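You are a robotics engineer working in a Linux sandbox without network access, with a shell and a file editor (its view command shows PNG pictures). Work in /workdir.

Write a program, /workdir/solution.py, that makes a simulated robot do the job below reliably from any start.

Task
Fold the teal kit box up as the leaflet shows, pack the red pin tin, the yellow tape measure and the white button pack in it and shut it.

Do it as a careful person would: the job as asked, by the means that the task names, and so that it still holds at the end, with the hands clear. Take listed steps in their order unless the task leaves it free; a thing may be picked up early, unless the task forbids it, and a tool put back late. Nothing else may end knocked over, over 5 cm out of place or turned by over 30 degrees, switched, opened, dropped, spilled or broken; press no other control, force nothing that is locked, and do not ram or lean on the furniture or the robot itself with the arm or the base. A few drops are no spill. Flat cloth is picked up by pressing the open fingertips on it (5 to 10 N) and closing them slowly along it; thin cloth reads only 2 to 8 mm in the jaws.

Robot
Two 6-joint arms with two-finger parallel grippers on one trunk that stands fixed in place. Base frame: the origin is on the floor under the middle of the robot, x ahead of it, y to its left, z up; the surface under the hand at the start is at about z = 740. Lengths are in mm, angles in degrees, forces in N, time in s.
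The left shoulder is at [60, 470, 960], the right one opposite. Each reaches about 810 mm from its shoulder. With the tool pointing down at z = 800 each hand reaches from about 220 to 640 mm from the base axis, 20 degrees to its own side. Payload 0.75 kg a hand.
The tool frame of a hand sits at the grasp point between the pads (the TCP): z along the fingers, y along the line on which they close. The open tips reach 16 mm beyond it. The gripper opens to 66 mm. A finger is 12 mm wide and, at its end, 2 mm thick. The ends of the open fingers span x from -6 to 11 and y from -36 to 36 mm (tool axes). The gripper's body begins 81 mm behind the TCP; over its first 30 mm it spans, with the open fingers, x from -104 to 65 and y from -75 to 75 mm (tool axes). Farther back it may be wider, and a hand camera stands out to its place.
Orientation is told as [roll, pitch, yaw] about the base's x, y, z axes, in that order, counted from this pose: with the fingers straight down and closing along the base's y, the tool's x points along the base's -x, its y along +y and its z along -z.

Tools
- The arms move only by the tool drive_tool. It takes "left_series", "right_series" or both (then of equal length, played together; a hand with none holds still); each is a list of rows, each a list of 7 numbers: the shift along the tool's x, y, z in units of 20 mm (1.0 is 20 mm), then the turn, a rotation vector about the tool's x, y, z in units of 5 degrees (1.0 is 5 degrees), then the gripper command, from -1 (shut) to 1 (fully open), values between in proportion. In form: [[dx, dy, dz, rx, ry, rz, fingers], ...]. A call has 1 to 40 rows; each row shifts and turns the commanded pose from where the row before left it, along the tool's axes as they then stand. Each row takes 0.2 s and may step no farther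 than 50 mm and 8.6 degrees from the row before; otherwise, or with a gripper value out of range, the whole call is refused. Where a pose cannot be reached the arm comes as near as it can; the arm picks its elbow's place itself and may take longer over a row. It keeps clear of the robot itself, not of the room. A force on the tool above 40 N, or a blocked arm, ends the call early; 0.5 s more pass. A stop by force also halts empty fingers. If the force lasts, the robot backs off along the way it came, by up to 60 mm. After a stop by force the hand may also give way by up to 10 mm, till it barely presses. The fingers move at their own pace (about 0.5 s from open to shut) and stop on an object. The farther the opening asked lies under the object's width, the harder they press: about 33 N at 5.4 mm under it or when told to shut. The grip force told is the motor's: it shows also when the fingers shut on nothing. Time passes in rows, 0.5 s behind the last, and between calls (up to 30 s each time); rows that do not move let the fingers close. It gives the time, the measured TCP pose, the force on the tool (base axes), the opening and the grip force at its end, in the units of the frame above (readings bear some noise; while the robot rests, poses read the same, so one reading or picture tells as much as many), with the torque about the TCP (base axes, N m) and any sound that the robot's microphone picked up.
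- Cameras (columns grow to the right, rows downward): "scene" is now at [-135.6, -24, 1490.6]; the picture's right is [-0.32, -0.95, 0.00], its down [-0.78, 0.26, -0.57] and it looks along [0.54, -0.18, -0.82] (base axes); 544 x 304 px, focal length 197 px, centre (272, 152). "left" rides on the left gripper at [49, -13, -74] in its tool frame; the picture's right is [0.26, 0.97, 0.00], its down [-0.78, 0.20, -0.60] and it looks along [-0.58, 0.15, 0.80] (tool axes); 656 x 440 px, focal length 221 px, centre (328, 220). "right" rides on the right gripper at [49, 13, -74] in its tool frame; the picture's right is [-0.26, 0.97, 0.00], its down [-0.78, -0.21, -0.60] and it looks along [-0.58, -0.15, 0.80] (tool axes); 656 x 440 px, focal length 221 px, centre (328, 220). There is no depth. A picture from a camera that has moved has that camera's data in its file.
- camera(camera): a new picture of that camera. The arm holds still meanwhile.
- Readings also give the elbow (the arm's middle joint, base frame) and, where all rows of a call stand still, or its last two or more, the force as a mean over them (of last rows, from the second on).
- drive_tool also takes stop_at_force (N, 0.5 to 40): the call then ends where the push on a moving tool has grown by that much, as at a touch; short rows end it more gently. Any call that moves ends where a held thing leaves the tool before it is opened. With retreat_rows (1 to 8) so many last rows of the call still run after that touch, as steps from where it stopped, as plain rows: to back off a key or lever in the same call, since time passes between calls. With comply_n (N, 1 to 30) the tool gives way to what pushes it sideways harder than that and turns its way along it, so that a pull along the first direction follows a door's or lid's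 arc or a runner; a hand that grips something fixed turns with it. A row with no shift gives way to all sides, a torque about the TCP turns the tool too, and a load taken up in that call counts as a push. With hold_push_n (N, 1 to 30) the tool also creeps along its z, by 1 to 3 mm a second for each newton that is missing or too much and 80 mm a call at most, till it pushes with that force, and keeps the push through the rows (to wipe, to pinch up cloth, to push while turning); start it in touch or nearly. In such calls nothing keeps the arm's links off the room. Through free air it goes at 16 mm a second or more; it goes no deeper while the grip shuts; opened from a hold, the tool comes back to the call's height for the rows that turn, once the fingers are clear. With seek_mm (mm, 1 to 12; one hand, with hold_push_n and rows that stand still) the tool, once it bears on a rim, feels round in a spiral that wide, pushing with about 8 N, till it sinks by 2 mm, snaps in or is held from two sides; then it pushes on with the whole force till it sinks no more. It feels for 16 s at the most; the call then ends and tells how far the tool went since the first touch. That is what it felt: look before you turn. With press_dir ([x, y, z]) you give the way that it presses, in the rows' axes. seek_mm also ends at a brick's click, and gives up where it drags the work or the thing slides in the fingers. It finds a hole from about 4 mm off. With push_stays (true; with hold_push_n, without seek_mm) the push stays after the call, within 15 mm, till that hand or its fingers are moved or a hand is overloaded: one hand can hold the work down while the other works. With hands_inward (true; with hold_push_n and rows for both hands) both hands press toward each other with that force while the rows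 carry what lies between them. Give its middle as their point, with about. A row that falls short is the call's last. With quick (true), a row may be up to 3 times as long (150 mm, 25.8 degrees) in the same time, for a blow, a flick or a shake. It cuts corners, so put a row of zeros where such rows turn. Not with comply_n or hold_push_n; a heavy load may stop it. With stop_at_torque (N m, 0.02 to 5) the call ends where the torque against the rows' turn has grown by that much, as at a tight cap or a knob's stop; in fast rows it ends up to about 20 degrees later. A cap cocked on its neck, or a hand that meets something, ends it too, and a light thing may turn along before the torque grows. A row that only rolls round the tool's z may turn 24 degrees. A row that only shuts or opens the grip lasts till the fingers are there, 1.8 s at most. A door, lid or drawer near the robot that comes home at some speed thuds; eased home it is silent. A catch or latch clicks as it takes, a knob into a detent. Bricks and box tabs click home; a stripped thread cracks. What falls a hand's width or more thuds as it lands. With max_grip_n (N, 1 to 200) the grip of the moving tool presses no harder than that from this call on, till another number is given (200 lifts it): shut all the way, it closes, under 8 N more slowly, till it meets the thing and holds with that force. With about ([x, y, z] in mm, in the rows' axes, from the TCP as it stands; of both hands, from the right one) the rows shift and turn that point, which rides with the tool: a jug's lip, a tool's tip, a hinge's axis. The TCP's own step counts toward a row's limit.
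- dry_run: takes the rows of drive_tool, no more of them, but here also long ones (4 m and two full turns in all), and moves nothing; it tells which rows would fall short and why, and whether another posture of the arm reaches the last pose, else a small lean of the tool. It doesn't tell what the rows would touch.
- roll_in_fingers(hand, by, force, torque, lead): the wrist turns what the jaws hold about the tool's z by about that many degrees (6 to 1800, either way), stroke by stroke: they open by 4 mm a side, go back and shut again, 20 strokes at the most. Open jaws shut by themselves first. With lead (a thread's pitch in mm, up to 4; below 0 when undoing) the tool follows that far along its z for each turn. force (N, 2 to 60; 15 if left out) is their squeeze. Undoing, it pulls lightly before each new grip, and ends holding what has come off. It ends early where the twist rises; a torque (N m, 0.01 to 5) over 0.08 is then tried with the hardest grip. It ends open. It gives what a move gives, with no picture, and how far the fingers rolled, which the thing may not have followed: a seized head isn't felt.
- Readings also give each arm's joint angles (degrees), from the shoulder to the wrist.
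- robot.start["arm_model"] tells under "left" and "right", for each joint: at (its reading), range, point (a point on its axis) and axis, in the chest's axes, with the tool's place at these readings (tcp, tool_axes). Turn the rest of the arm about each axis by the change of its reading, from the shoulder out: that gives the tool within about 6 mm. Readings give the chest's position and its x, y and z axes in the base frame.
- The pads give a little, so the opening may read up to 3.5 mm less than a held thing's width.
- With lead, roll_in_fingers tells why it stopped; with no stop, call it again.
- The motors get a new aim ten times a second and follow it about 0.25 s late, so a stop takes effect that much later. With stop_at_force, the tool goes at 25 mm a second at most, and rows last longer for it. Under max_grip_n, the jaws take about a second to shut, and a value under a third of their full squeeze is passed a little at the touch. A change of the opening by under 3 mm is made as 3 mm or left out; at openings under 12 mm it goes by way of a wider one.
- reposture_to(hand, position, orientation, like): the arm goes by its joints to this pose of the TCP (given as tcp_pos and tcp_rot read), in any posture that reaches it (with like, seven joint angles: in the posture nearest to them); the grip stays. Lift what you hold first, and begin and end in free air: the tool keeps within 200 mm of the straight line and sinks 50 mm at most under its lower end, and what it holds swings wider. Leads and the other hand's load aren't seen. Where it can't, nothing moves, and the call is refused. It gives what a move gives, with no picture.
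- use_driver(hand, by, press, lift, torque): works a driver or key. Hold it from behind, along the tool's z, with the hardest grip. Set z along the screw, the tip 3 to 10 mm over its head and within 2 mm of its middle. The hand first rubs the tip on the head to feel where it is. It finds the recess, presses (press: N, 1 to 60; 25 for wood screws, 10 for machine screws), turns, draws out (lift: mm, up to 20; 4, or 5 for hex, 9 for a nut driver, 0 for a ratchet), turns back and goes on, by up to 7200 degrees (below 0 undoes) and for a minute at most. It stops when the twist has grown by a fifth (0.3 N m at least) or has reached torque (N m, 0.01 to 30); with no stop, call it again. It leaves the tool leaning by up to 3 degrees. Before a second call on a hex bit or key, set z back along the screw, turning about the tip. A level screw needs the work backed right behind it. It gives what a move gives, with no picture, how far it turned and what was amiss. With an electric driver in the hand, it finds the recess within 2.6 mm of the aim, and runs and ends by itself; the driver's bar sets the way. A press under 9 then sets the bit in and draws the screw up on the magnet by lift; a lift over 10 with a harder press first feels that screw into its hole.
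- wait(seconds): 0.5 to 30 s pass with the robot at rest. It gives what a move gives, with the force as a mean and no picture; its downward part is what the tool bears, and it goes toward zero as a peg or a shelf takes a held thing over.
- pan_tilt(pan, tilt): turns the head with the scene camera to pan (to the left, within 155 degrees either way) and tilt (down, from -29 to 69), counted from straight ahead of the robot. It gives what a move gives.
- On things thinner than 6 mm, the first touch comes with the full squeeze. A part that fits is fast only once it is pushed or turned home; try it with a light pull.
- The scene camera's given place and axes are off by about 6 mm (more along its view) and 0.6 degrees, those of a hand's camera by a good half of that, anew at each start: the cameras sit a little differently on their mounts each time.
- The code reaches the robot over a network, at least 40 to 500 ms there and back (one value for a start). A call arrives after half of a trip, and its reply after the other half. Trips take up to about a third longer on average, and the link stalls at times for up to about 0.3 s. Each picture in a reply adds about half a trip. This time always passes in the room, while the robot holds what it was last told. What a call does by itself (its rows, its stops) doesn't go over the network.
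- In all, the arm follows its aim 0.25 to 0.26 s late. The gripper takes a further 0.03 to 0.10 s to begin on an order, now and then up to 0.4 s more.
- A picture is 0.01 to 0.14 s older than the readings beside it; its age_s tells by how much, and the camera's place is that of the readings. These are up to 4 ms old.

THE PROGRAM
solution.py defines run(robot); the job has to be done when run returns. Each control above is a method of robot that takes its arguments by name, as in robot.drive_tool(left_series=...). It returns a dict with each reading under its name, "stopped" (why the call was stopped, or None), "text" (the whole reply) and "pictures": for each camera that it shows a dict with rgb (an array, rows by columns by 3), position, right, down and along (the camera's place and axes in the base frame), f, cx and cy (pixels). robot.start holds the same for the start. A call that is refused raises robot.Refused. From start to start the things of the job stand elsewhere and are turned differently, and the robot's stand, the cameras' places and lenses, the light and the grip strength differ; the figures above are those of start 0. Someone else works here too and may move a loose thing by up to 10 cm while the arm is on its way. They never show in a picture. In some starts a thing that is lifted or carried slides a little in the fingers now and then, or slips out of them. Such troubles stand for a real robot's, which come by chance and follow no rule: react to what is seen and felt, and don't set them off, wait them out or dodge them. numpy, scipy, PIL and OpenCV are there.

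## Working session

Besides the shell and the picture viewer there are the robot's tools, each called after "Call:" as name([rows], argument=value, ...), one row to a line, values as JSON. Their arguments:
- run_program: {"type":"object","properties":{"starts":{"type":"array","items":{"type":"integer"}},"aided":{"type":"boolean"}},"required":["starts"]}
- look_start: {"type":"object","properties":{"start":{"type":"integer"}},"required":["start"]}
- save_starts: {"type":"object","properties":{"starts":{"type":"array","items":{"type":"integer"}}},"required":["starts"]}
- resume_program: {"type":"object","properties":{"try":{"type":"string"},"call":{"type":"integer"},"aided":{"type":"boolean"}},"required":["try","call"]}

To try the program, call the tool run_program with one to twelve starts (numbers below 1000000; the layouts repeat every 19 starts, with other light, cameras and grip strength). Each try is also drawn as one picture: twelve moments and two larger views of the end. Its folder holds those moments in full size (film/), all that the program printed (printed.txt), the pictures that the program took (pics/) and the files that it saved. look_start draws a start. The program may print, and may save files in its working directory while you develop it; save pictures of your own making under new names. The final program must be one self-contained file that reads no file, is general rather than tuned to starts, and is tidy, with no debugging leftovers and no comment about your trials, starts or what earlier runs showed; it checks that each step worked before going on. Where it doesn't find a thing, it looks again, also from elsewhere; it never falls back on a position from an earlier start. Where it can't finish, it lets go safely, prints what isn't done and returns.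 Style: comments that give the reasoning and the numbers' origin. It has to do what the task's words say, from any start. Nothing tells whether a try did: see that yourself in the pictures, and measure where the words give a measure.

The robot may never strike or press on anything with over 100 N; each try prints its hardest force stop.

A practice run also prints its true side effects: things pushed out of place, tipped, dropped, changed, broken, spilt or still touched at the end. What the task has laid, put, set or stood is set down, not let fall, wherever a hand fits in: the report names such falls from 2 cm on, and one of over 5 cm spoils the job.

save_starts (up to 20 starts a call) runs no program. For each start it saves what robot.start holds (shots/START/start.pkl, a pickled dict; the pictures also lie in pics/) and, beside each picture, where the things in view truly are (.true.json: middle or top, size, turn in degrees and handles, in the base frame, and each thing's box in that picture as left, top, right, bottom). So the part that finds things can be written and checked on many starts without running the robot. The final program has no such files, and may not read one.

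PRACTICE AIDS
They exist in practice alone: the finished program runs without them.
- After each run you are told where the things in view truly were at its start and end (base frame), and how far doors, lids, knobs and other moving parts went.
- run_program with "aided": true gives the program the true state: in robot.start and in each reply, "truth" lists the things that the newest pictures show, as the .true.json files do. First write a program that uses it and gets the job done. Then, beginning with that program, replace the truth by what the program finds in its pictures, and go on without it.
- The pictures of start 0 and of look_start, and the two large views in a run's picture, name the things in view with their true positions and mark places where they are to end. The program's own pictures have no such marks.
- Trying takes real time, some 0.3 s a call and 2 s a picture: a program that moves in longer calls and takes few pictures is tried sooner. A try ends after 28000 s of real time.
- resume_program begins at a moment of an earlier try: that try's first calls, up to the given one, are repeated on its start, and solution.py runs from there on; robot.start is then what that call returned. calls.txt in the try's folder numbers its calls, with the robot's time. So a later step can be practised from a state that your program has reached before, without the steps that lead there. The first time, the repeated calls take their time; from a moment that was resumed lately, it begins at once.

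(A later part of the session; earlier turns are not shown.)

```bash
cd /workdir/dev; cat src/e_place.py src/f_stroke.py
```

```text
# ---------------------------------------------------------------------------------------------
# Placing the box. The strip between the deck and the leaflet is hardly wider than the blank, so
# before a step the box is slid, if need be, to a place that leaves room for it and for the next.
# ---------------------------------------------------------------------------------------------
# Fingers hold on card about twice as well as card holds on the table (0.8 against 0.4).
TABLE_FRICTION, SLIDING_PRESS = 0.4, 9.0
PLACINGS = np.stack(np.meshgrid(np.arange(264, 470, 6.0), np.arange(-40, 381, 20.0), np.arange(-35, 26, 5.0)), -1).reshape(-1, 3)


class Way:
    """One way of doing a step: its settings, each hand's key poses in the frame of the box (the first is
    where it hovers and looks), and the gap that these leave to the box and between the hands.
    A step is given as a function that yields its ways for a box, the best liked first."""

    def __init__(self, settings, poses, gap):
        self.settings, self.poses, self.gap = settings, poses, gap
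        if len(poses) == 2:
            self.gap = min(gap, *(hands_gap(a, b) for a in poses['left'][1:] for b in poses['right'][1:]))


def handles(hand):
    """The step of pressing on the box to slide it: the left hand on the flat lid, the right on the flat front or the floor."""
    def step(box):
        if hand == 'left':
            places = (200, 150, 245) if box['back'] < 4 else ()
        else:
            places = ((-105, -162) if box['front'] + box['top'] + box['inner'] < 5 else ()) + (-20, 25)
        points = raised(box)
        for elevation in (80, 64, 48):
            for v in places:
                for u in (0, 45, -45):
                    for heading in (-75, -30) if hand == 'left' else (70,):
                        pose = touching(box.at(u, v, CARD), aim(heading, elevation), -SLIDING_PRESS * Z)
                        yield Way(pose, {hand: [pose]}, clearance([pose], points))
    return step


class Placer(Room):
    def rate(self, step, placings):
        """For each placing of the box, the best margin among a step's ways, and the way that has it."""
        best, chosen = np.full(len(placings), -25.0), np.full(len(placings), None)
        for way in step(self.box.placed(0 * Z)):
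            margin = np.full(len(placings), min(way.gap, AMPLE))
            for hand, poses in way.poses.items():
                for pose in poses[::-1]:
                    rivals = margin > best + 1
                    if rivals.any():
                        margin[rivals] = np.minimum(margin[rivals], self.margin(hand, pose.placed(placings[rivals])))
            better = margin > best + 1
            best[better], chosen[better] = margin[better], way
            if np.all(best >= AMPLE - 1):
                break
        return best, chosen

    def choose(self, step):
        margins, ways = self.rate(step, self.box.placing[None])
        return margins[0], ways[0]

    def best_handle(self, hand, placings):
        """The way for a hand to press on the box that has the best margin at the worst of some placings."""
        best = (-np.inf, None)
        for way in handles(hand)(self.box.placed(0 * Z)):
            margin = min(way.gap, self.margin(hand, way.settings.placed(placings)).min())
            if margin > best[0] + 1:
                best = (margin, way.settings)
            if margin > 8:
                break
        return best

    def slide_path(self, end):
        """Placings that lead from the box's to another, past the leaflet and the board: margin and list."""
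        start = self.box.placing
        near = min(start[0], end[0])
        best, allowed = (-np.inf, None), min(*self.lying_margin(self.box, np.array([start, end])), 5) - 2
        for via in (start, vec(near, end[1], start[2]), vec(near, start[1], end[2]), vec(near, *np.maximum(start, end)[1:])):
            path = [start]
            for corner in (via, end):
                count = int(np.ceil(length((corner - path[-1]) * [1, 1, 4]) / 6))
                path += list(np.linspace(path[-1], corner, count + 1)[1:])
            margin = self.lying_margin(self.box, np.array(path)).min() - allowed
            if margin > best[0]:
                best = (margin, np.array(path))
            if margin >= 0:
                break
        return best

    def best_placing(self, step, later):
        """Where the box should go for a step, with an eye to some later steps."""
        # The table ends 375 mm before the leaflet.
        placings = PLACINGS[PLACINGS[:, 0] >= min(self.box['x'], self.leaflet.foot[0] - 260)]
        lying = self.lying_margin(self.box, placings)
        placings, lying = placings[lying > 0], lying[lying > 0]
        margin = np.minimum(self.rate(step, placings)[0], lying)
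        placings, margin = placings[margin > -12], margin[margin > -12]
        for hand in HANDS:
            margin = np.minimum(margin, self.rate(handles(hand), placings)[0] + 6)
        good = margin > margin.max(initial=-12) - 6
        placings, worth = placings[good], margin[good]
        # A mm of margin is worth 25 mm of sliding, and a slide that is saved about 150 mm.
        worth -= length((placings - self.box.placing) * [1, 1, 3]) / 25
        share = np.ones(len(placings))
        for following in later:
            share = np.minimum(share, np.clip((self.rate(following, placings)[0] + 2) / 10, 0, 1))
            worth += 6 * share
        best = (-np.inf, None)
        for i in np.argsort(-worth)[:60]:
            if worth[i] <= best[0]:
                break
            ends = np.array([self.box.placing, placings[i]])
            lack = min(0, self.slide_path(placings[i])[0], *(self.best_handle(hand, ends)[0] for hand in HANDS))
            if worth[i] + 3 * lack > best[0] and lack > -8:
                best = (worth[i] + 3 * lack, placings[i])
        return best[1]

    def slide(self, placing):
        """Both hands press on the box and take it to a placing."""
        body, arms, placings = self.body, self.arms, self.slide_path(placing)[1]
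        paths = {hand: list(map(self.best_handle(hand, placings)[1].placed, placings)) for hand in HANDS}
        for hand, path in paths.items():
            self.go(hand, path[0].free(70))
        self.observe(*HANDS)
        if length(self.box.placing - placings[0]) > 6:
            return
        for hand, path in paths.items():
            body.fly(hand, path[0].free(10), within=2)
        body.play({hand: body.path(hand, [path[0].free(), path[0]], 3) for hand, path in paths.items()})
        body.play({hand: [b.but(push=b.push + (b.p - a.p) / max(length(b.p - a.p), 2) * TABLE_FRICTION * SLIDING_PRESS)
                          for a, b in zip(path, path[1:])] for hand, path in paths.items()})
        # The arms are soft, so they are led on by what they still lack.
        for _ in range(3):
            lack = {hand: (paths[hand][-1].p - arms[hand].pose.p) * [1, 1, 0] for hand in HANDS}
            if max(map(length, lack.values())) < 2.5:
                break
            body.play({hand: body.path(hand, [arms[hand].goal.shifted(lack[hand])], 3) for hand in HANDS})
        ends = {hand: paths[hand][-1].but(p=arms[hand].pose.p) for hand in HANDS}
        body.play({hand: body.path(hand, [end, end.free(), end.free(15)], 5) + body.path(hand, [end.free(70)], 20)[-3:]
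                   for hand, end in ends.items()})
        self.box = self.box.placed(placing)
        self.observe(*HANDS)

    def get_ready(self, step, later=()):
        """Makes room for a step, takes the hands to where they hover for it, and looks at the box from
        there, since it may have been moved meanwhile. Gives the settings of the best way to do the step."""
        slides = 0
        for _ in range(10):
            margin, way = self.choose(step)
            if margin < -min(4 * slides, 9) and slides < 5:
                placing, slides = self.best_placing(step, later), slides + 1
                if placing is not None and length(placing - self.box.placing) > 4:
                    self.slide(placing)
                continue
            if margin < -10:
                break
            hovers = {hand: poses[0].placed(self.box.placing) for hand, poses in way.poses.items()}
            away = [hand for hand, pose in hovers.items() if self.arms[hand].goal.steps_to(pose, 45) > 1]
            if not away and self.body.looked:
                return way.settings
            for hand in HANDS:
                if hand not in hovers or hand in away and len(hovers) == 2 and hands_gap(self.arms[hand].goal, hovers[other(hand)]) < 10:
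                    self.park(hand)
            for hand in away:
                self.go(hand, hovers[hand])
            self.observe(*hovers)
        raise Failed('there is no room on the table for the next step')


# ---------------------------------------------------------------------------------------------
# Folding a flap with one hand. One fingertip pins the card just inside the crease, the other takes
# the flap's edge, and the hand leans over about the first; so the blank is not pushed about.
# ---------------------------------------------------------------------------------------------
# A crease that was bent to an angle springs back to SET_SHARE of what lay beyond SET_FROM degrees.
SET_SHARE, SET_FROM = 0.6, 14.0
# A crease's spring (N mm for each degree and each mm of its length).
CREASE_STIFFNESS = 0.047
# At a greater lean the rail of the fingers would come down on the card.
MOST_LEAN = 50.0
# Under this angle a flap's rim sticks to the finger that presses on it (friction 0.7); above, it slides.
STICKING = 33.0
# A fingertip sinks into what it presses on by 1 mm for 17 N. With the outer tip so much lower than the inner
# one (mm), it bears two thirds of the load, and so reaches down to the very bottom of a flat flap's rim.
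DIP = 3.5
# For each flap: where along its crease it may be taken, the heading of a hand that closes across it, and its span.
GRIPS = {'far': ((0, 55, -55), -90, 51), 'near': ((0, 55, -55), -90, 51),
         'far wing': ((-205, -240), -90, 43), 'near wing': ((205, 240), -90, 43), 'tuck': ((0, 40, -40), 0, 44)}


def set_after(bend):
    return SET_SHARE * (bend - SET_FROM)


def crease_moment(name, now, bend):
    """What it takes (N mm) to bend a crease that rests at one angle to another."""
    panel = PANELS[name]
    return CREASE_STIFFNESS * np.ptp(panel.outline @ panel.axis[:2]) * max(bend - max(now, set_after(bend)), 0)


class Stroke:
    """One stroke on a flap, at a place along its crease."""

    def __init__(self, box, name, along):
        panel, (_, heading, self.span) = PANELS[name], GRIPS[name]
        self.name, self.set = name, max(box[name], 0.0)
        self.outward, self.axis = box.R @ panel.outward, box.R @ panel.axis
        self.crease = box.at(*(panel.crease + along * panel.axis)[:2], CARD)
        self.upright = aim(box['yaw'] + heading, 90)
        if self.set < STICKING:
            # The open jaws have to span the inner tip's inset and the flap, with some mm to spare.
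            self.inset = min(62 - self.span * cos(self.set), 15)
            self.opening = self.inset + self.span * cos(self.set) + 3.5
        else:
            # The outer tip has to come down beyond the flap's edge, which is less sure when it is raised.
            beyond = self.span * cos(self.set) + 4 + 4 * sin(self.set)
            self.inset = min(FULL_OPENING - beyond, 42)
            self.opening = min(self.inset + beyond + 1, FULL_OPENING)
        # A new crease takes 4 N at the rim, and a fingertip holds on a rim with 0.3 of the squeeze.
        self.squeeze = np.interp(self.set, [2, 10], [VARIANT['G'], 8])
        self.lean = np.interp(self.inset, [26, 42], [MOST_LEAN, 42])
        self.hover = self.pose(-3, self.opening, 0).but(opening=FULL_OPENING).free(80)

    def pose(self, lean, opening, press, bend=0.0, drag=0.0, outer=0.0):
        """The inner tip is on the card, and the hand drags away from the flap with so many N. The outer tip
        bears a share of the press."""
        turn = rot(self.axis, lean)
        half = turn @ self.outward * opening / 2
        # As the flap leans over, the outer tip's push passes ever nearer to the inner tip.
        moment = crease_moment(self.name, self.set, bend) * np.clip(1 + self.inset * cos(bend) / 40, 0, 1)
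        return Pose(self.crease - self.inset * self.outward + half, turn @ self.upright, opening,
                    -press * Z - drag * self.outward, np.cross(half, press * Z) * (1 - 2 * outer) + self.axis * moment)

    def pinned_at(self, pose):
        """Takes the crease to lie by the inner tip of a pose; the blank moves with that tip."""
        self.crease = self.crease + (pose.finger(-self.outward) + self.inset * self.outward - self.crease) * [1, 1, 0]

    def opening_for(self, lean, bend):
        """The opening at which the outer finger holds the flap at an angle, by its face or else by its tip."""
        crease = vec(self.inset * cos(lean) - CARD / 2 * sin(lean), -self.inset * sin(lean) - CARD / 2 * cos(lean))
        along = vec(cos(bend - lean), sin(bend - lean))
        root = crease + CARD / 2 * vec(along[1], -along[0])
        edge = root + self.span * along
        tip = root + along * min(self.span, -root[1] / max(along[1], 0.01))
        return max(edge[0] - 0.1 * edge[1], tip[0])

    def holding(self, lean, bend, press, drag=0.0, under=0.0, outer=0.0):
        """The jaws hold the flap at an angle, and are asked for so many mm less than that takes."""
        opening = self.opening_for(lean, bend)
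        return self.pose(lean, opening, press, bend, drag, outer).but(opening=opening - under)

    def carried(self, lean):
        """The flap's angle at a lean, while its edge sticks to the finger where it was caught."""
        sine = (self.span * sin(self.set) + self.inset * sin(lean)) / self.span
        return max(self.set, lean + min(np.degrees(np.arcsin(min(sine, 1))), 60))


def strokes_on(name):
    """The step of folding a flap: the strokes that it takes from here on, at any place along the crease."""
    def step(box):
        points = raised(box, [part for part, panel in PANELS.items() if name in (part, panel.parent)])
        for hand in HANDS if name in ('far', 'near') else ('left',):
            for along in GRIPS[name][0]:
                now, last = Stroke(box, name, along), Stroke(box.but({name: max(box[name], 70)}), name, along)
                poses = [now.hover, now.pose(-3, now.opening, 20, outer=0.5), now.holding(now.lean, now.carried(now.lean), 16),
                         last.holding(last.lean, 140, 14)]
                yield Way((hand, along), {hand: poses}, clearance(poses, points))
    return step


class Folder(Placer):
    def set_astride(self, hand, stroke):
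        """Sets the fingertips down on both sides of a flat flap. Gives the lean and the press, or None if it is stopped."""
        body, arm = self.body, self.arms[hand]
        lean, press = -np.degrees(DIP / stroke.opening), 13
        for again in (False, True, True):
            if not body.move(hand, stroke.pose(lean, stroke.opening, press, outer=0.6), step=4):
                return None
            # The force that is read includes the joints' friction, and must stay well under the robot's stop at 40 N.
            press = np.clip(press + 28 - length(arm.force), 12, 22)
            lack = DIP - (arm.pose.finger(-stroke.outward) - arm.pose.finger(stroke.outward))[2]
            if again and abs(lack) < 0.4:
                break
            lean -= np.clip(1.3 * lack, -1.2, 1.2)
        return lean, press

    def catch_rim(self, hand, stroke):
        """The inner tip pulls the rim against the outer finger. Gives the press that it then has, or None if that fails."""
        body, arm = self.body, self.arms[hand]
        if stroke.set > 8:
            press = 13
            body.move(hand, stroke.pose(0, stroke.opening, press), step=4)
            catch = [stroke.holding(0, stroke.set, press, 2, under) for under in (-2, 0, 2, 5, 8, 11, 11, 11)]
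        else:
            astride = self.set_astride(hand, stroke)
            if astride is None:
                return None
            lean, press = astride
            catch = [stroke.holding(lean + more, stroke.set, press, 3, under, outer) for more, under, outer in
                     ((0.6, 0, 0.3), (0.6, 3, 0.3), (0, 3, 0.6), (0, 6, 0.6), (0, 13, 0.6), (0.7, 13, 0.4), (1.5, 13, 0.15), (2.2, 13, 0), (3, 13, 0))]
        if not body.play({hand: catch}, max_grip_n=stroke.squeeze) or body.reply[hand + '_gripper_force'] < 2:
            return None
        stroke.inset = np.clip(stroke.inset + arm.opening + 1 - stroke.opening_for(0, stroke.set), 3, 22)
        stroke.pinned_at(arm.pose)
        return press

    def lean_over(self, hand, stroke, press):
        """The jaws squeeze the rim so hard that friction lifts it as the hand leans; hardest and slowest till a new crease
        has given, at about 20 degrees. Gives the lean that is reached and whether the rim came along."""
        stages = [(stroke.squeeze, np.arange(2, 28, 2.5)), (7, (30, 35, 40, 45, 50))]
        for squeeze, leans in stages if stroke.set < 8 else [(stroke.squeeze, (2, 6, 11, 16, 21, 26, 32, 38, 44, 50))]:
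            path = [stroke.holding(a, stroke.carried(a), press - max(a - 25, 0) / 5, 3, 8) for a in leans]
            if not self.body.play({hand: path}, max_grip_n=squeeze) or self.body.reply[hand + '_gripper_force'] < 1.5:
                return leans[-1], False
        return leans[-1], True

    def lift(self, name, hand, along):
        """Raises a flap from the table. Each lean leaves it higher, so the next catches its rim further up on the finger."""
        body, arm, stroke = self.body, self.arms[hand], Stroke(self.box, name, along)
        start = stroke.pose(-3, stroke.opening, 0)
        body.fly(hand, start.free(10 + stroke.span * sin(stroke.set)), within=1.8)
        body.move(hand, start, step=4)
        press = self.catch_rim(hand, stroke)
        if press:
            lean, caught = self.lean_over(hand, stroke, press)
            # A leaning fingertip bites into the card. So it stays where it is till the hand is upright again.
            stroke.pinned_at(arm.pose)
            body.move(hand, stroke.pose(lean * 0.6, arm.opening + 3 * caught, 6), stroke.pose(0, arm.opening + 9 * caught, 3), step=20)
            if caught:
                self.box = self.box.but({name: set_after(stroke.carried(lean))})
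        here = arm.pose.but(opening=arm.goal.opening)
        body.move(hand, here, here.free(8), here.but(opening=FULL_OPENING).free(16), step=6)
        body.fly(hand, stroke.hover)
        self.observe(hand)

    def stroke(self, name, hand, along, bend, squeeze, press):
        """Takes a flap that stands steeply enough to slide on the finger, and bends it far over."""
        body, stroke = self.body, Stroke(self.box, name, along)
        lean, reached, start = stroke.lean, stroke.carried(stroke.lean), stroke.pose(-2, stroke.opening, 0)
        body.fly(hand, start.free(stroke.span * sin(stroke.set) + 12), within=1.5)
        body.fly(hand, start.free(10), step=10, within=2.5)
        body.move(hand, start, stroke.pose(0, stroke.opening, 16), step=4)
        path = [stroke.holding(a, stroke.carried(a), 16 - a / 25) for a in np.linspace(0, lean, 11)]
        body.move(hand, *path, step=16, max_grip_n=18)
        folding = [stroke.holding(lean, a, np.interp(a, [125, 160], [14, press])) for a in np.arange(bend, min(reached, bend - 1), -6)[::-1]]
        body.play({hand: body.path(hand, folding, 10) + folding[-1:] * 3}, max_grip_n=squeeze)
        wide = np.minimum(stroke.opening_for(lean, reached) + vec(0, 6, 14), FULL_OPENING)
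        body.move(hand, stroke.pose(lean, wide[0], 5), stroke.pose(lean - 22, wide[1], 6), stroke.pose(lean - 32, wide[2], 0),
                  stroke.pose(8, stroke.opening, 0).free(8), step=12)
        body.fly(hand, stroke.hover)
        self.box = self.box.but({name: max(stroke.set, min(set_after(bend), 85))})
        self.observe(hand)

    def lift_flap(self, name, later):
        for _ in range(14):
            if self.box[name] >= STICKING:
                return
            self.lift(name, *self.get_ready(strokes_on(name), later))
        if self.box[name] < STICKING:
            raise Failed(f'the {name} flap does not come off the table')

    def fold(self, name, wanted, enough, bend, squeeze, press, later):
        """Strokes a flap till it rests at the wanted angle; a lesser one is enough once it gains no more."""
        gain = np.inf
        for _ in range(5):
            self.lift_flap(name, later)
            before = self.box[name]
            if before >= wanted or before >= enough and gain < 2.5:
                return
            self.stroke(name, *self.get_ready(strokes_on(name), later), bend, squeeze, press)
            gain = self.box[name] - before
        if self.box[name] < enough:
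            raise Failed(f'the {name} flap does not stay folded')
```

```bash
cd /workdir/dev; cat src/g_tray.py
```

```text
# ---------------------------------------------------------------------------------------------
# The ears and the front wall: one hand holds the floor down while the other folds.
# ---------------------------------------------------------------------------------------------
EARS = ('far back ear', 'near back ear', 'far front ear', 'near front ear')
# An ear that was bent so far rests at about 77 degrees, and the wall pushes it the rest of the way.
EAR_BEND = {'front': 155.0, 'back': 143.0}
# The slope of the hand that goes under the front flap; at a lesser one its rail would meet the things on the board.
WEDGE, FLATTEST = 48.0, 33.0
# The top of the front wall is bent so far beforehand; a little further, the flap would meet the hand that holds the wall.
TOP_BEND = 118.0


def holding(box, hand, v, elevation, push, spin=0):
    """A hand that comes along the blank from its own side and presses on the middle line of the floor."""
    return touching(box.at(0, v, CARD), aim(box['yaw'] - 90 * SIDE[hand], elevation, spin), box.R @ push)


def ear_bend(name):
    return EAR_BEND[name.split()[1]]


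def ear_hands(name):
    """The hand that pushes an ear, and the one that holds the floor."""
    return HANDS if 'back' in name else HANDS[::-1]


def ear_poses(box, name, angles, elevation):
    """The open hand straddles an ear's end, and the tip of its outer finger takes the ear round. It pushes
    low down and far out: a push at the rim would fold the side, on which the ear hangs, instead."""
    panel, lever, poses = PANELS[name], 47.0, []
    s, t = np.sign(panel.outline[0])
    for angle in angles:
        bent = box.but({name: angle, panel.parent: np.interp(angle, [30, 90], [box[panel.parent], 87])})
        R = aim(box['yaw'] - 90 * t + s * t * np.interp(angle, [60, 135], [0, 35]), elevation)
        finger, upper = R[:, 1] * np.sign(R[:, 1] @ box.R[:, 0] * s), R[:, 0] * np.sign(R[2, 0])
        tip = bent.at(s * np.interp(angle, [0, 60, 140], [107, 113, 102]), t * (EAR_CREASE + lever), 0, name) - 4.7 * upper
        opening = np.interp(angle, [15, 90], [40, 16])
        push = bent.inward(name) * crease_moment(name, box[name], angle) / lever - Z * np.interp(angle, [60, 100], [0, 2])
        poses.append(Pose(tip - finger * opening / 2, R, opening, push))
    return poses


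def ear_step(name):
    def step(box):
        pusher, holder = ear_hands(name)
        # Planned for upright sides, also while they still lie flat.
        box = box.but({side: max(box[side], 80) for side in ('far', 'near')})
        points = raised(box, [name, PANELS[name].parent])
        for elevation in (55, 63):
            poses = ear_poses(box, name, (min(box[name], 60) - 15, 60, 100, ear_bend(name)), elevation)
            for steep in (50, 62):
                hold = holding(box, holder, 45 * SIDE[holder], steep, -17 * Z)
                yield Way((elevation, hold), {pusher: [poses[0].free(65), *poses], holder: [hold.free(70), hold]},
                          min(clearance(poses, points), clearance([hold], raised(box))) + 6)
    return step


def front_angle(box):
    return box['front'] + box['top'] + box['inner']


def on_flap(box, elevation, finger, tip, opening, push):
    """The right hand comes along the blank and closes in its direction. The tip of its upper finger (1) or
    of its lower one (-1) is at a point."""
    R = aim(box['yaw'] + 90, elevation, -90)
    half = R[:, 1] * np.sign(R[:, 1] @ box.R[:, 1]) * finger * opening / 2
    return Pose(tip - half, R, opening, push, np.cross(half, push))


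def bent_front(box, front, top, inner):
    return box.but(front=front, top=top, inner=inner)


def front_view(box):
    """Where the right hand waits and looks while it works on the front."""
    return Pose(box.at(0, -175, 125), aim(box['yaw'] + 90, 58, -90), FULL_OPENING)


def floor_hold(box):
    """The left hand holding the floor down. It leans toward the front, against the push that the other hand gives."""
    return holding(box, 'left', 60, 44, vec(0, -1.5, -18))


def with_ears(box):
    """The box as it will be once its sides and ears are folded."""
    return box.but({side: max(box[side], 80) for side in ('far', 'near')}).but({ear: max(box[ear], 70) for ear in EARS})


def wall_hold(box):
    """The left hand reaching through between the ears, and holding the front wall flat on the table."""
    return holding(box, 'left', -102, 46, vec(0, -1.5, -20))


def wedge_pose(box):
    """The lower fingertip of the right hand under the rim of the front flap, as that lies while the front wall is flat."""
    rim = box.but(front=0).at(0, INNER_END, 0, 'inner')
    tip = rim + 12 * box.R[:, 1] + Z * (max(rim[2] - 16, TABLE + 2.5) - rim[2])
    return on_flap(box, WEDGE, -1, tip, 36, 0 * Z)


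def raising_pose(box, front, top, force):
    """The lower fingertip pushing on the inner wall. Of the creases that are free, the one farthest away gives."""
    bent = bent_front(box, front, top, box['inner'] + 2 * force)
    return on_flap(box, WEDGE, -1, bent.at(0, INNER_END + 13, 0, 'inner'), 36, force * bent.inward('inner'))


def creasing_pose(box, top, force):
    """The shut right hand pushing the flap over, beside the left hand's fingers."""
    bent = bent_front(box, 0, top, box['inner'] + 2 * force)
    return touching(bent.at(-36, INNER_CREASE - 27, 0, 'inner'), aim(box['yaw'] + 90, 42, -90), force * bent.inward('inner'), Z)


def crease_step(box):
    box = with_ears(box)
    floor, wall, wedge = floor_hold(box), wall_hold(box), wedge_pose(box)
    right = [front_view(box), wedge.shifted(-26 * Y), raising_pose(box, 0, 66, 3), creasing_pose(box, TOP_BEND, 4)]
    for elevation in (80, 65):
        for side, s in (('far', 1), ('near', -1)):
            pinch = Pose(box.at(s * (HALF_WIDTH + 28), 0, CARD / 2, side), aim(box['yaw'] - 90, elevation), 28)
            way = Way(pinch, {'left': [pinch.free(70), floor, wall], 'right': right},
                      min(clearance([pinch], raised(box, [side])), clearance([floor], raised(box))) + 6)
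            way.poses['left'].append(pinch)
            yield way


def rolling_pose(box, front, top, inner, radius, push, lean):
    """The upper fingertip on the inner wall, so many mm from its crease, and the lower one on the front wall. The fingers'
    faces part by 6 degrees each, so the hand goes beyond the upright to lay the lower one flat on the wall."""
    bent, V = bent_front(box, front, top, inner), box.R[:, 1]
    tip, wall = bent.at(0, INNER_CREASE - radius, 0, 'inner'), bent.inward('front')
    across = tip - bent.at(0, -HALF_DEPTH - 36, 0, 'front')
    elevation = np.clip(angle_of(across @ V, across[2]), FLATTEST, 95)
    opening = across @ wall / ((sin(elevation) * V + cos(elevation) * Z) @ wall)
    pose = on_flap(box, elevation, 1, tip, np.clip(opening, 9, FULL_OPENING), box.R @ vec(0, *push))
    return pose.but(R=pose.R @ rot(Y, -lean))


def standing_pose(box, front, force):
    """The lower finger under the top of the front wall; the flap passes between the open jaws."""
    bent, slope = box.but(front=front), max(front, FLATTEST + 5)
    corner = bent.at(0, TOP_CREASE, 0, 'front')
    tip = corner + box.R @ vec(0, cos(slope), -sin(slope)) * min(12, (corner[2] - TABLE - 2) / sin(slope))
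    return on_flap(box, np.interp(front, [55, 85], [FLATTEST + 5, FLATTEST]), -1, tip, FULL_OPENING, force * bent.inward('front'))


def rolling_poses(box, lean):
    """The jaws roll the top and the inner wall over the ears. The front wall has to stand first: an inner wall that
    came down on the ears before would drag them inward and then jam on them. For the same reason the flap is let up
    once, after it has pushed the ears level. In the end the upper tip is at the wall's very rim, since the tabs rub
    hard on the floor before they reach their slots."""
    bend = box['top'] + box['inner']
    rolling = [rolling_pose(box, front, top, inner, radius, (2, -down), lean) for front, top, inner, radius, down in (
        (86, 58, 2, 27, 0.3), (88, 70, 3, 31, 1), (89, 82, 4, 34, 2), (90, 90, 7, 36, 4), (88, 68, 3, 35, 0), (89, 84, 5, 37, 2),
        (90, 90, 16, 38, 6), (90, 86, 36, 39, 6), (90, 86, 52, 40, 5), (90, 88, 62, 43, 6), (90, 90, 65, 46, 7))
        if top + inner > bend + 3 or inner > 50]
    standing = [standing_pose(box, front, 2.6) for front in np.linspace(box['front'], 88, 5)]
    return [standing[0].free().shifted(-75 * standing[0].R[:, 2]), standing[0].free(), *standing[1:], *rolling]


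def roll_step(box):
    box = with_ears(box)
    if box['top'] + box['inner'] < 45:
        box = bent_front(box, 10, 55, 0)
    hold, points = floor_hold(box), raised(bent_front(box, 90, 90, 90), ['front', 'top', 'inner', *EARS])
    for lean in (0, 8, 16, 22):
        poses = rolling_poses(box, lean)
        yield Way(lean, {'left': [hold.free(70), hold], 'right': [front_view(box), poses[1], poses[5], poses[-4], poses[-1]]},
                  min(clearance([hold], raised(box)), clearance(poses[-1:], points)) + 6)


def on_ridge(box, push):
    """The right hand lying on the top of the front wall, which a fingertip would slip off."""
    R = aim(box['yaw'] + 90, FLATTEST)
    return Pose(box.at(0, -72, WALL + CARD + 0.5) + 14 * R[:, 2] + 10.4 * R[:, 0] * np.sign(R[2, 0]), R, 0, box.R @ vec(0, *push))


class Tray(Folder):
    def push_ear(self, name, elevation, hold):
        body, box, (pusher, holder) = self.body, self.box, ear_hands(name)
        poses = ear_poses(box, name, np.linspace(box[name] - 15, ear_bend(name), 25), elevation)
        self.press(holder, hold.placed(box.placing))
        body.fly(pusher, poses[0], step=12, within=2)
        body.follow(pusher, poses[1:], every=4, limit=(12, 10))
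        # The way back stays low, so that the finger does not lift the ear and tip the side.
        low = self.arms[pusher].goal.p[2]
        back = [pose.free(low - pose.p[2]) for pose in ear_poses(box, name, np.linspace(ear_bend(name), 50, 6), elevation)]
        body.move(pusher, *back, back[-1].free(30), step=10)
        body.fly(pusher, back[-1].free(85))
        self.let_go(holder)
        self.box = box.but({name: set_after(ear_bend(name))})
        self.observe(pusher, holder)

    def fold_ear(self, name, later):
        for _ in range(4):
            if self.box[name] > 60:
                return
            self.push_ear(name, *self.get_ready(ear_step(name), later))
        if self.box[name] < 50:
            raise Failed(f'the {name} does not stay folded')

    def get_under_front(self, pinch):
        """The flat flap offers no hold. So the left hand tips the blank up by a side, and the right puts a finger under it."""
        body, box, V = self.body, self.box, self.box.R[:, 1]
        wedge, pinch = wedge_pose(box), pinch.placed(box.placing)
        body.fly('right', wedge.shifted(-34 * V).free(30), wedge.shifted(-26 * V), within=2)
        if box.at(0, INNER_END, 0, 'inner')[2] > TABLE + 16:
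            body.fly('right', wedge, step=8, within=2.5)
            return
        shut = pinch.but(opening=0)
        body.fly('left', pinch.free(32), pinch, step=12)
        body.play({'left': [shut] * 6}, max_grip_n=12)
        body.move('left', shut.free(42), step=10)
        body.fly('right', wedge, step=8, within=2.5)
        body.move('left', shut.free(3), pinch.free(3), pinch.free(4), pinch.free(50), step=8)

    def crease_front(self, pinch):
        """Breaks the front wall's crease, and bends the first crease of its top far over. Of the top's two creases, the one
        that has been bent further stays the softer. It has to be the first: a top that lags leaves the tabs too high."""
        body, box, V = self.body, self.box, self.box.R[:, 1]
        self.get_under_front(pinch)
        if box['front'] < 8:
            self.press('left', floor_hold(box))
            body.follow('right', [raising_pose(box, a, box['top'] + 4, 1.6) for a in np.linspace(8, 56, 6)], every=3, limit=(5, 6), step=8)
            body.move('right', raising_pose(box, 35, box['top'], 0), raising_pose(box, 15, box['top'], 0), wedge_pose(box), step=14)
            self.let_go('left', 45)
        wall = wall_hold(box)
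        body.fly('left', wall.free(70), wall.free(22), within=2)
        body.move('left', wall.free(), wall, step=4)
        body.follow('right', [raising_pose(box, 0, a, 3) for a in np.linspace(box['top'] + 8, 66, 6)], every=3, limit=(5, 6), step=7)
        back = [raising_pose(box, 0, a, 0) for a in (50, 34)]
        clear = creasing_pose(box, 36, 0).shifted(-32 * V)
        body.move('right', *back, back[-1].shifted(-30 * V), clear, clear, step=12)
        body.follow('right', [creasing_pose(box, a, 4) for a in np.linspace(50, TOP_BEND, 8)], every=2, limit=(10, 8), step=8)
        body.move('right', *[creasing_pose(box, a, 0) for a in (100, 75, 55)], creasing_pose(box, 55, 0).shifted(-25 * V), step=12)
        self.box = bent_front(box, 10, 55, box['inner'])

    def roll_front(self, lean):
        body, arm, V, poses = self.body, self.arms['right'], self.box.R[:, 1], rolling_poses(self.box, lean)
        body.fly('right', poses[0], step=16, within=2.5)
        body.fly('right', poses[1].shifted(-14 * poses[1].R[:, 2]), step=10, within=2)
        rolled = body.follow('right', poses[1:], limit=(6, 9), step=6, max_grip_n=20)
        for _ in range(3):
            if rolled and arm.pose.p[2] > poses[-1].p[2] + 1.5:
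                rolled = body.follow('right', poses[-1:] * 2, limit=(6, 12))
        if rolled:
            # The jaws shut about the outer finger, with hardly a push downward, which would only add to the tabs' friction.
            here = poses[-1].but(p=arm.pose.p, push=2 * V - 3 * Z)
            shut = here.shifted((9 - arm.opening) / 2 * V).but(opening=0)
            body.play({'right': [here] * 3 + [here.toward(shut, share) for share in np.linspace(0.1, 1, 10)] + [shut] * 2}, max_grip_n=200)
        closed = arm.opening < 12
        arm.ahead, here = np.zeros(3), arm.pose.but(opening=arm.goal.opening)
        body.move('right', here, here.but(opening=20), here.but(opening=44), step=6)
        body.move('right', here.but(opening=56).free(65), step=10)
        self.box = bent_front(self.box, 90, 76, 103) if closed else bent_front(self.box, 52, 55, 40)

    def press_ridge(self):
        """The tabs stand over their slots, and a push on the wall's top sends them home."""
        body, ridge = self.body, on_ridge(self.box, (0, 0))
        body.fly('right', ridge.free(30), ridge.free(10), within=2)
        for down in (8, 17, 24):
            if down < 20 or 'click' not in body.heard:
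                body.move('right', on_ridge(self.box, (2, -down)), step=4)
        self.let_go('right')
        self.box = bent_front(self.box, 90, 90, 90)

    def lock_front(self):
        body, done = self.body, []
        body.heard = ''
        while 'click' not in body.heard or front_angle(self.box) < 255:
            stage = 'crease' if self.box['top'] + self.box['inner'] < 45 else 'roll'
            if done.count(stage) > VARIANT['tries']:
                raise Failed('the front wall does not lock')
            done.append(stage)
            if stage == 'crease':
                self.crease_front(self.get_ready(crease_step, [roll_step]))
            else:
                lean = self.get_ready(roll_step)
                self.press('left', floor_hold(self.box))
                if front_angle(self.box) < 255 or done.count(stage) % 2 == 0:
                    self.roll_front(lean)
                    body.fly('right', front_view(self.box))
                    self.observe('right')
                if front_angle(self.box) >= 255:
                    self.press_ridge()
            body.fly('right', front_view(self.box))
            self.let_go('left', 70)
            self.observe(*HANDS)
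```

```bash
cd /workdir/dev; cat src/h_lid.py src/i_pack.py src/j_job.py
```

```text
# ---------------------------------------------------------------------------------------------
# The back wall and the lid.
# ---------------------------------------------------------------------------------------------
LIFTED = 58.0
# With the lid folded so far, the tuck flap's rim is 20 mm over the front wall. It clears that wall from 100 degrees on.
AJAR, TUCKED = 62.0, 112.0


def made_up(box):
    """The box as it will be once its front is locked and the lid's flaps are folded."""
    return box.but({name: max(box[name], 88) for name in ('far', 'near', 'front', 'top', 'inner', 'far wing', 'near wing')},
                   tuck=max(box['tuck'], 45))


def lifting_pose(box, wing, back, opening):
    """The left hand on a wing, by which it lifts the lid. It pulls outward as well, so that the lid's own crease stays straight."""
    bent, s = box.but(back=back), np.sign(PANELS[wing].outward[0])
    R = aim(box['yaw'] - 90, 62 + back + box['lid'])
    pull = (1.8 * bent.inward('back') + 2.5 * bent.frame('back')[1][:, 1]) * (back > box['back'])
    return Pose(bent.at(s * (WING_CREASE + 22), 195, CARD / 2, wing), R, opening, pull)


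def lid_pose(box, back, lid, radius, force):
    """The shut left hand pushing on the lid from behind, so many mm from its crease."""
    bent = box.but(back=back, lid=lid)
    R = aim(box['yaw'] - 90, np.interp(back + lid, [40, 90, 160], [18, 32, 55]))
    return touching(bent.at(0, LID_CREASE + radius, 0, 'lid'), R, force * bent.inward('lid'), bent.inward('lid'))


def behind_lid(box, radius):
    start = lid_pose(box, box['back'], box['lid'], radius, 0)
    return [start.shifted(60 * box.R[:, 1]), start.shifted(12 * box.R[:, 1])]


def closing_pose(box, back, lid, force, brace=0.0):
    """The upper fingertip of the left hand on the lid, and the lower one behind the back wall. That keeps the wall upright,
    which the wings need to pass the ears, and braces the box against a push from the front."""
    bent, V = box.but(back=back, lid=lid), box.R[:, 1]
    tip = bent.at(0, LID_CREASE + 48, 0, 'lid')
    across = tip - bent.at(0, HALF_DEPTH + 38, 0, 'back')
    # While the lid still overhangs, the hand lies flat and half shut, to fit in between it and the table.
    R = aim(box['yaw'] - 90, max(angle_of(-across @ V, across[2]), np.clip(back + lid - 27, 12, 24)), 90)
    opening = np.interp(back + lid, [55, 100], [14, length(across)])
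    half, push = R[:, 1] * np.sign(R[:, 1] @ (Z - V)) * opening / 2, force * bent.inward('lid')
    return Pose(tip - half, R, opening, push - brace * V, np.cross(half, push + brace * V))


def closing_start(box):
    start = closing_pose(box, box['back'], box['lid'], 0)
    return [start.shifted(box.R @ vec(0, 75, 25)), start.shifted(16 * box.R[:, 1])]


def tuck_pose(box, lid, tuck):
    """The shut right hand pushing on the tuck flap from the front."""
    bent, radius = box.but(back=90, lid=lid, tuck=tuck), 23
    force = min(crease_moment('tuck', box['tuck'], tuck), 180) / radius
    return Pose(bent.at(0, TUCK_CREASE + radius, 0, 'tuck') - 2 * bent.inward('tuck'), aim(box['yaw'] + 90, 45, -90), 0, force * bent.inward('tuck'))


def on_lid(box, down):
    return touching(box.at(0, -52, WALL + CARD), aim(box['yaw'] + 90, 50, -90), -down * Z)


def back_step(box):
    box = made_up(box)
    rest, upright = box.but(back=max(box['back'], set_after(LIFTED))), box.but(back=92)
    pushing = [*behind_lid(rest, 122), lid_pose(box, 92, 0, 122, 2)]
    for wing in ('far wing', 'near wing'):
        lifting = [lifting_pose(box, wing, box['back'], 28).free(70)] + [lifting_pose(box, wing, a, 0) for a in (0, LIFTED)]
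        for v, elevation, spin in ((20, 56, -90), (8, 64, -90), (20, 56, 0), (-5, 76, -90), (-5, 70, 0)):
            hold = holding(box, 'right', v, elevation, -14 * Z, spin)
            yield Way((wing, hold), {'left': lifting * (box['back'] < 18) + pushing, 'right': [hold.free(80), hold]},
                      clearance([hold], raised(upright)) + 4)


def shut_step(box):
    box = made_up(box)
    if box['back'] < 25:
        box = box.but(back=45, lid=10)
    left = [*closing_start(box), closing_pose(box, 90, 30, 4), closing_pose(box, 90, 88, 10)]
    right = [on_ridge(box, (0, 0)).free(50), on_ridge(box, (3, -14)), tuck_pose(box, AJAR, 40), tuck_pose(box, 77, 100)]
    yield Way((), {'left': left, 'right': right}, AMPLE)


class Lid(Tray):
    def lift_lid(self, wing):
        body, box = self.body, self.box
        start = lifting_pose(box, wing, box['back'], 28)
        body.fly('left', start.free(32), within=2)
        body.fly('left', start, step=10)
        body.play({'left': [start.but(opening=0)] * 6}, max_grip_n=14)
        body.follow('left', [lifting_pose(box, wing, a, 0) for a in np.linspace(box['back'], LIFTED, 9)[1:]], every=4, limit=(6, 6), step=12)
        down = [lifting_pose(box, wing, a, 0).free() for a in np.linspace(LIFTED, set_after(LIFTED), 4)]
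        loose = down[-1].but(opening=30)
        body.move('left', *down, loose, loose, loose.shifted(-55 * loose.R[:, 2]), step=12)
        self.box = box.but(back=set_after(LIFTED))

    def raise_back(self, wing, hold):
        body = self.body
        self.press('right', hold.placed(self.box.placing))
        if self.box['back'] < 18:
            self.lift_lid(wing)
            self.go('left', behind_lid(self.box, 122)[0])
            self.observe('left')
        box = self.box
        if box['back'] >= 18:
            angles = [(a, box['lid'] + 10) for a in np.linspace(box['back'], 90, 7)] + [(90, 22), (90, 32)]
            body.fly('left', behind_lid(box, 122)[1], within=3)
            body.follow('left', [lid_pose(box, a, lid, 122, a / 50) for a, lid in angles], every=3, step=12)
            self.box = box.but(back=set_after(90), lid=set_after(32))
            body.move('left', *[lid_pose(box, a, lid, 122, 0) for a, lid in np.linspace((90, 32), (40, 8), 6)],
                      behind_lid(self.box, 122)[0], step=16)
        self.let_go('right', 80)
        self.observe(*HANDS)

    def fold_back(self, later):
        for _ in range(4):
            if self.box['back'] > 28:
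                return
            self.raise_back(*self.get_ready(back_step, later))
        if self.box['back'] < 25:
            raise Failed('the back wall does not stay up')

    def push_shut(self):
        body, box, V, (left, right) = self.body, self.box, self.box.R[:, 1], self.arms.values()
        self.press('right', on_ridge(box, (3, -14)))
        body.fly('left', closing_start(box)[1], step=12, within=2.5)
        # The back wall has to stand before the wings come down, which is from 43 degrees of the lid on.
        rising = np.linspace((box['back'], box['lid'] + 6), (90, max(box['lid'] + 6, 30)), 6)
        body.follow('left', [closing_pose(box, back, lid, 2.5) for back, lid in rising], every=2, limit=(8, 8), step=9)
        body.follow('left', [closing_pose(box, 91, lid, 4, 1.5) for lid in (36, 42, 49, 56)], limit=(8, 8), step=6, max_grip_n=20)
        self.let_go('right', 6)
        body.follow('left', [closing_pose(box, 90, AJAR, 4)] * 2, limit=(8, 8))
        first = tuck_pose(box, AJAR, box['tuck'] - 35).free()
        body.fly('right', right.goal.shifted(-62 * V), first.shifted(vec(0, 0, 6) - 42 * V), first, step=12, within=2)
        body.look('right')

        def both(lid, tuck, force):
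            """A step of both hands, each led on by what it lacks."""
            pusher = tuck_pose(box, lid, tuck)
            poses = {'left': closing_pose(box, 90, lid, force, 0.7 * pusher.push @ V), 'right': pusher}
            body.play({hand: body.path(hand, [pose.shifted(self.arms[hand].ahead)], 4) for hand, pose in poses.items()})
            for hand, pose in poses.items():
                self.arms[hand].ahead = np.clip(self.arms[hand].ahead + 0.6 * (pose.p - self.arms[hand].pose.p), -9, 9)

        for tuck in (*np.linspace(box['tuck'], TUCKED, 5), TUCKED):
            both(AJAR, tuck, 3.5)
        for lid, tuck in ((66, 112), (70, 112), (73, 110), (76, 106), (77, 104)):
            both(lid, tuck, 5)
        body.look('right')
        body.follow('left', [closing_pose(box, 90, 80, 8)], limit=(8, 8))
        here = right.pose.but(opening=0)
        body.move('right', here.free(2).shifted(-8 * V), here.free(16).shifted(-32 * V), step=5)
        body.follow('left', [closing_pose(box, 90, lid, 9) for lid in (84, 88)], limit=(8, 8))
        body.fly('right', right.goal.free(30), on_lid(box, 0).free(36), step=12)
        body.look('right')
        for down in (0, 8, 17):
            body.move('right', on_lid(box, down), step=4)
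        self.let_go('left', 4)
        body.fly('left', left.goal.but(opening=FULL_OPENING).shifted(box.R @ vec(0, 10, 25)), left.goal.shifted(box.R @ vec(0, 90, 80)), step=12)
        self.let_go('right', 10)
        body.fly('right', front_view(box))
        self.box = box.but(back=89, lid=91, tuck=89)
        self.observe(*HANDS)

    def shut(self):
        for _ in range(2):
            self.get_ready(shut_step)
            self.push_shut()
            if self.box['back'] + self.box['lid'] > 170 and self.box['lid'] > 84:
                return
        raise Failed('the lid does not stay shut')


# ---------------------------------------------------------------------------------------------
# Packing.
# ---------------------------------------------------------------------------------------------
# Length, width and height (mm).
SIZES = {'red pin tin': (66, 44, 20), 'white button pack': (70, 46, 21), 'yellow tape measure': (50, 50, 19)}
# Where each may lie in the box, as (u, v, direction of its length). These leave room for the fingers
# beside it, and for the wings and the tuck flap along the walls.
SLOTS = {'red pin tin': ((-39, 25, 0), (-31, 26, 90)), 'white button pack': ((39, 25, 0), (31, 25, 90)),
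         'yellow tape measure': ((0, -33, 90),)}


class Thing:
    """A thing to be packed: the middle of its underside, and the direction of its length."""

    def __init__(self, name, foot, yaw):
        self.name, self.foot, self.yaw = name, np.array(foot, float), yaw
        self.length, self.width, self.height = SIZES[name]

    def grip(self, heading, tilt, opening, lean=0.0):
        """The hand across its width, tilted along its length and leaning sideways, the tips 4 mm over its foot."""
        R = rot(rot(Z, heading) @ X, lean) @ aim(heading, 90 - tilt)
        return Pose(self.foot + (10 + abs(lean) / 4) * Z + 6 * R[:, 2], R, opening)


class Packer(Lid):
    def best_pick(self, thing, tilt):
        """The margin and the pose with which the right hand takes a thing at a tilt."""
        turns = (0, 180) if thing.length > thing.width else (0, 45, 90, 135, 180, 225, 270, 315)
        picks = [(lean, thing.grip(thing.yaw + turn, tilt, FULL_OPENING, lean)) for lean in (0, 7, -7, 14, -14) for turn in turns]
        rated = [(min(AMPLE, *(self.margin('right', pose, False) for pose in (pick, pick.free(80)))) - abs(lean) / 2
                  - abs(self.arms['right'].joints(pick)[5]) / 100 + 1, pick) for lean, pick in picks]
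        return max(rated, key=lambda pair: pair[0])

    def pack_step(self, name):
        def step(box):
            box = made_up(box).but(back=max(box['back'], 46))
            points, thing = raised(box), self.things[name]
            for tilt in (0, 12, -12, 25, -25):
                reach, pick = self.best_pick(thing, tilt)
                for u, v, yaw in SLOTS[name]:
                    for turn in (0, 180):
                        put = Thing(name, box.at(u, v, CARD), yaw).grip(yaw + turn, tilt, thing.width + 7)
                        yield Way((pick, put), {'right': [put.free(85), put]}, min(reach, clearance([put], points) + 8))
        return step

    def pack(self, name, later):
        body, arm, step = self.body, self.arms['right'], self.pack_step(name)
        if self.choose(step)[0] < -10:
            raise Failed(f'the right hand cannot bring the {name} into the box')
        pick, put = self.choose(step)[1].settings
        self.go('right', pick.free(90))
        self.find_things()
        pick, put = self.choose(step)[1].settings
        thing, put = self.things[name], put.placed(self.box.placing)
        body.fly('right', pick.free(30), within=1.5)
        body.fly('right', pick, step=8, within=2.5)
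        body.play({'right': [pick.but(opening=0)] * 8}, max_grip_n=12)
        body.fly('right', pick.but(opening=0).free(85), step=14)
        self.go('right', put.but(opening=0).free(85))
        body.look('right')
        body.fly('right', put.but(opening=0).free(55), within=1.5)
        body.fly('right', put.but(opening=0).free(8), step=8, within=1.5)
        body.move('right', put.but(opening=0, push=-2 * Z), step=3)
        body.play({'right': [put] * 4})
        body.fly('right', put.free(20), put.free(95), step=10)
        self.observe('right')


# ---------------------------------------------------------------------------------------------
# The job.
# ---------------------------------------------------------------------------------------------
class Job(Packer):
    def survey(self):
        body = self.body
        views = [View(name, picture) for name, picture in body.robot.start['pictures'].items()]
        maps = sum(card_map(view, view.given) * (1 if view.name == 'scene' else 0.3) for view in views)
        _, box = search_blank(maps, np.arange(-60, 61, 3))
        body.fly('right', self.PARK['right'])
        views = []
        for hand, s in SIDE.items():
            x, y = box['x'], box['y'] + (60 if hand == 'left' else -30)
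            for dx, dy, z, R in ((-20, 90, 900, aim(-90 * s, 90, 15 * s)), (-20, 20, 850, aim(-80 * s, 60, 90 * s)),
                                 (-40, 20, 870, aim(0, 105)), (10, 20, 850, aim(-60 * s, 55, -100 * s)),
                                 (-10, 60, 850, aim(-90 * s, 80))):
                pose = Pose((max(x + dx, 290), y + dy * s, z), R, FULL_OPENING)
                while inside_range(self.arms[hand].joints(pose)) < 6 and abs(pose.p[1]) < 400:
                    pose = pose.shifted(vec(-5, 20 * s, 0))
                body.fly(hand, *self.arms[hand].swing(self.arms[hand].goal, pose)[1:], step=32)
                views.append(body.look(hand))
            body.fly(hand, *self.arms[hand].swing(self.arms[hand].goal, self.PARK[hand])[1:], step=32)
        body.look('right')
        views.append(body.look('scene'))
        cals, body.scene_error, self.box, misses = calibrate(views, box)
        for hand, arm in self.arms.items():
            arm.cal = cals[hand]
            arm.goal = arm.pose
        return misses

    def fold_sides(self):
        self.fold('far', 80, 76, *VARIANT['side'], [strokes_on('near')])
        self.fold('near', 80, 76, *VARIANT['side'], [ear_step(EARS[0])])

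    def fold_ears(self):
        for i, name in enumerate(EARS):
            self.fold_ear(name, [*map(ear_step, EARS[i + 1:]), crease_step, roll_step])

    def fold_flaps(self):
        later = [strokes_on('near wing'), strokes_on('tuck')]
        self.fold('far wing', 89, 86, 165, 24, 14, later)
        self.fold('near wing', 89, 86, 165, 24, 14, later[1:])
        self.fold('tuck', *VARIANT['tuck'], 24, 14, [])

    def stand_back(self):
        self.find_things()
        steps = [back_step, *map(self.pack_step, SIZES), shut_step]
        if min(self.choose(step)[0] for step in steps) < 3:
            self.slide(self.best_placing(steps[0], steps[1:]))
        self.fold_back(steps[1:])

    def pack_all(self):
        self.park('left')
        for name in SIZES:
            self.pack(name, [])
```

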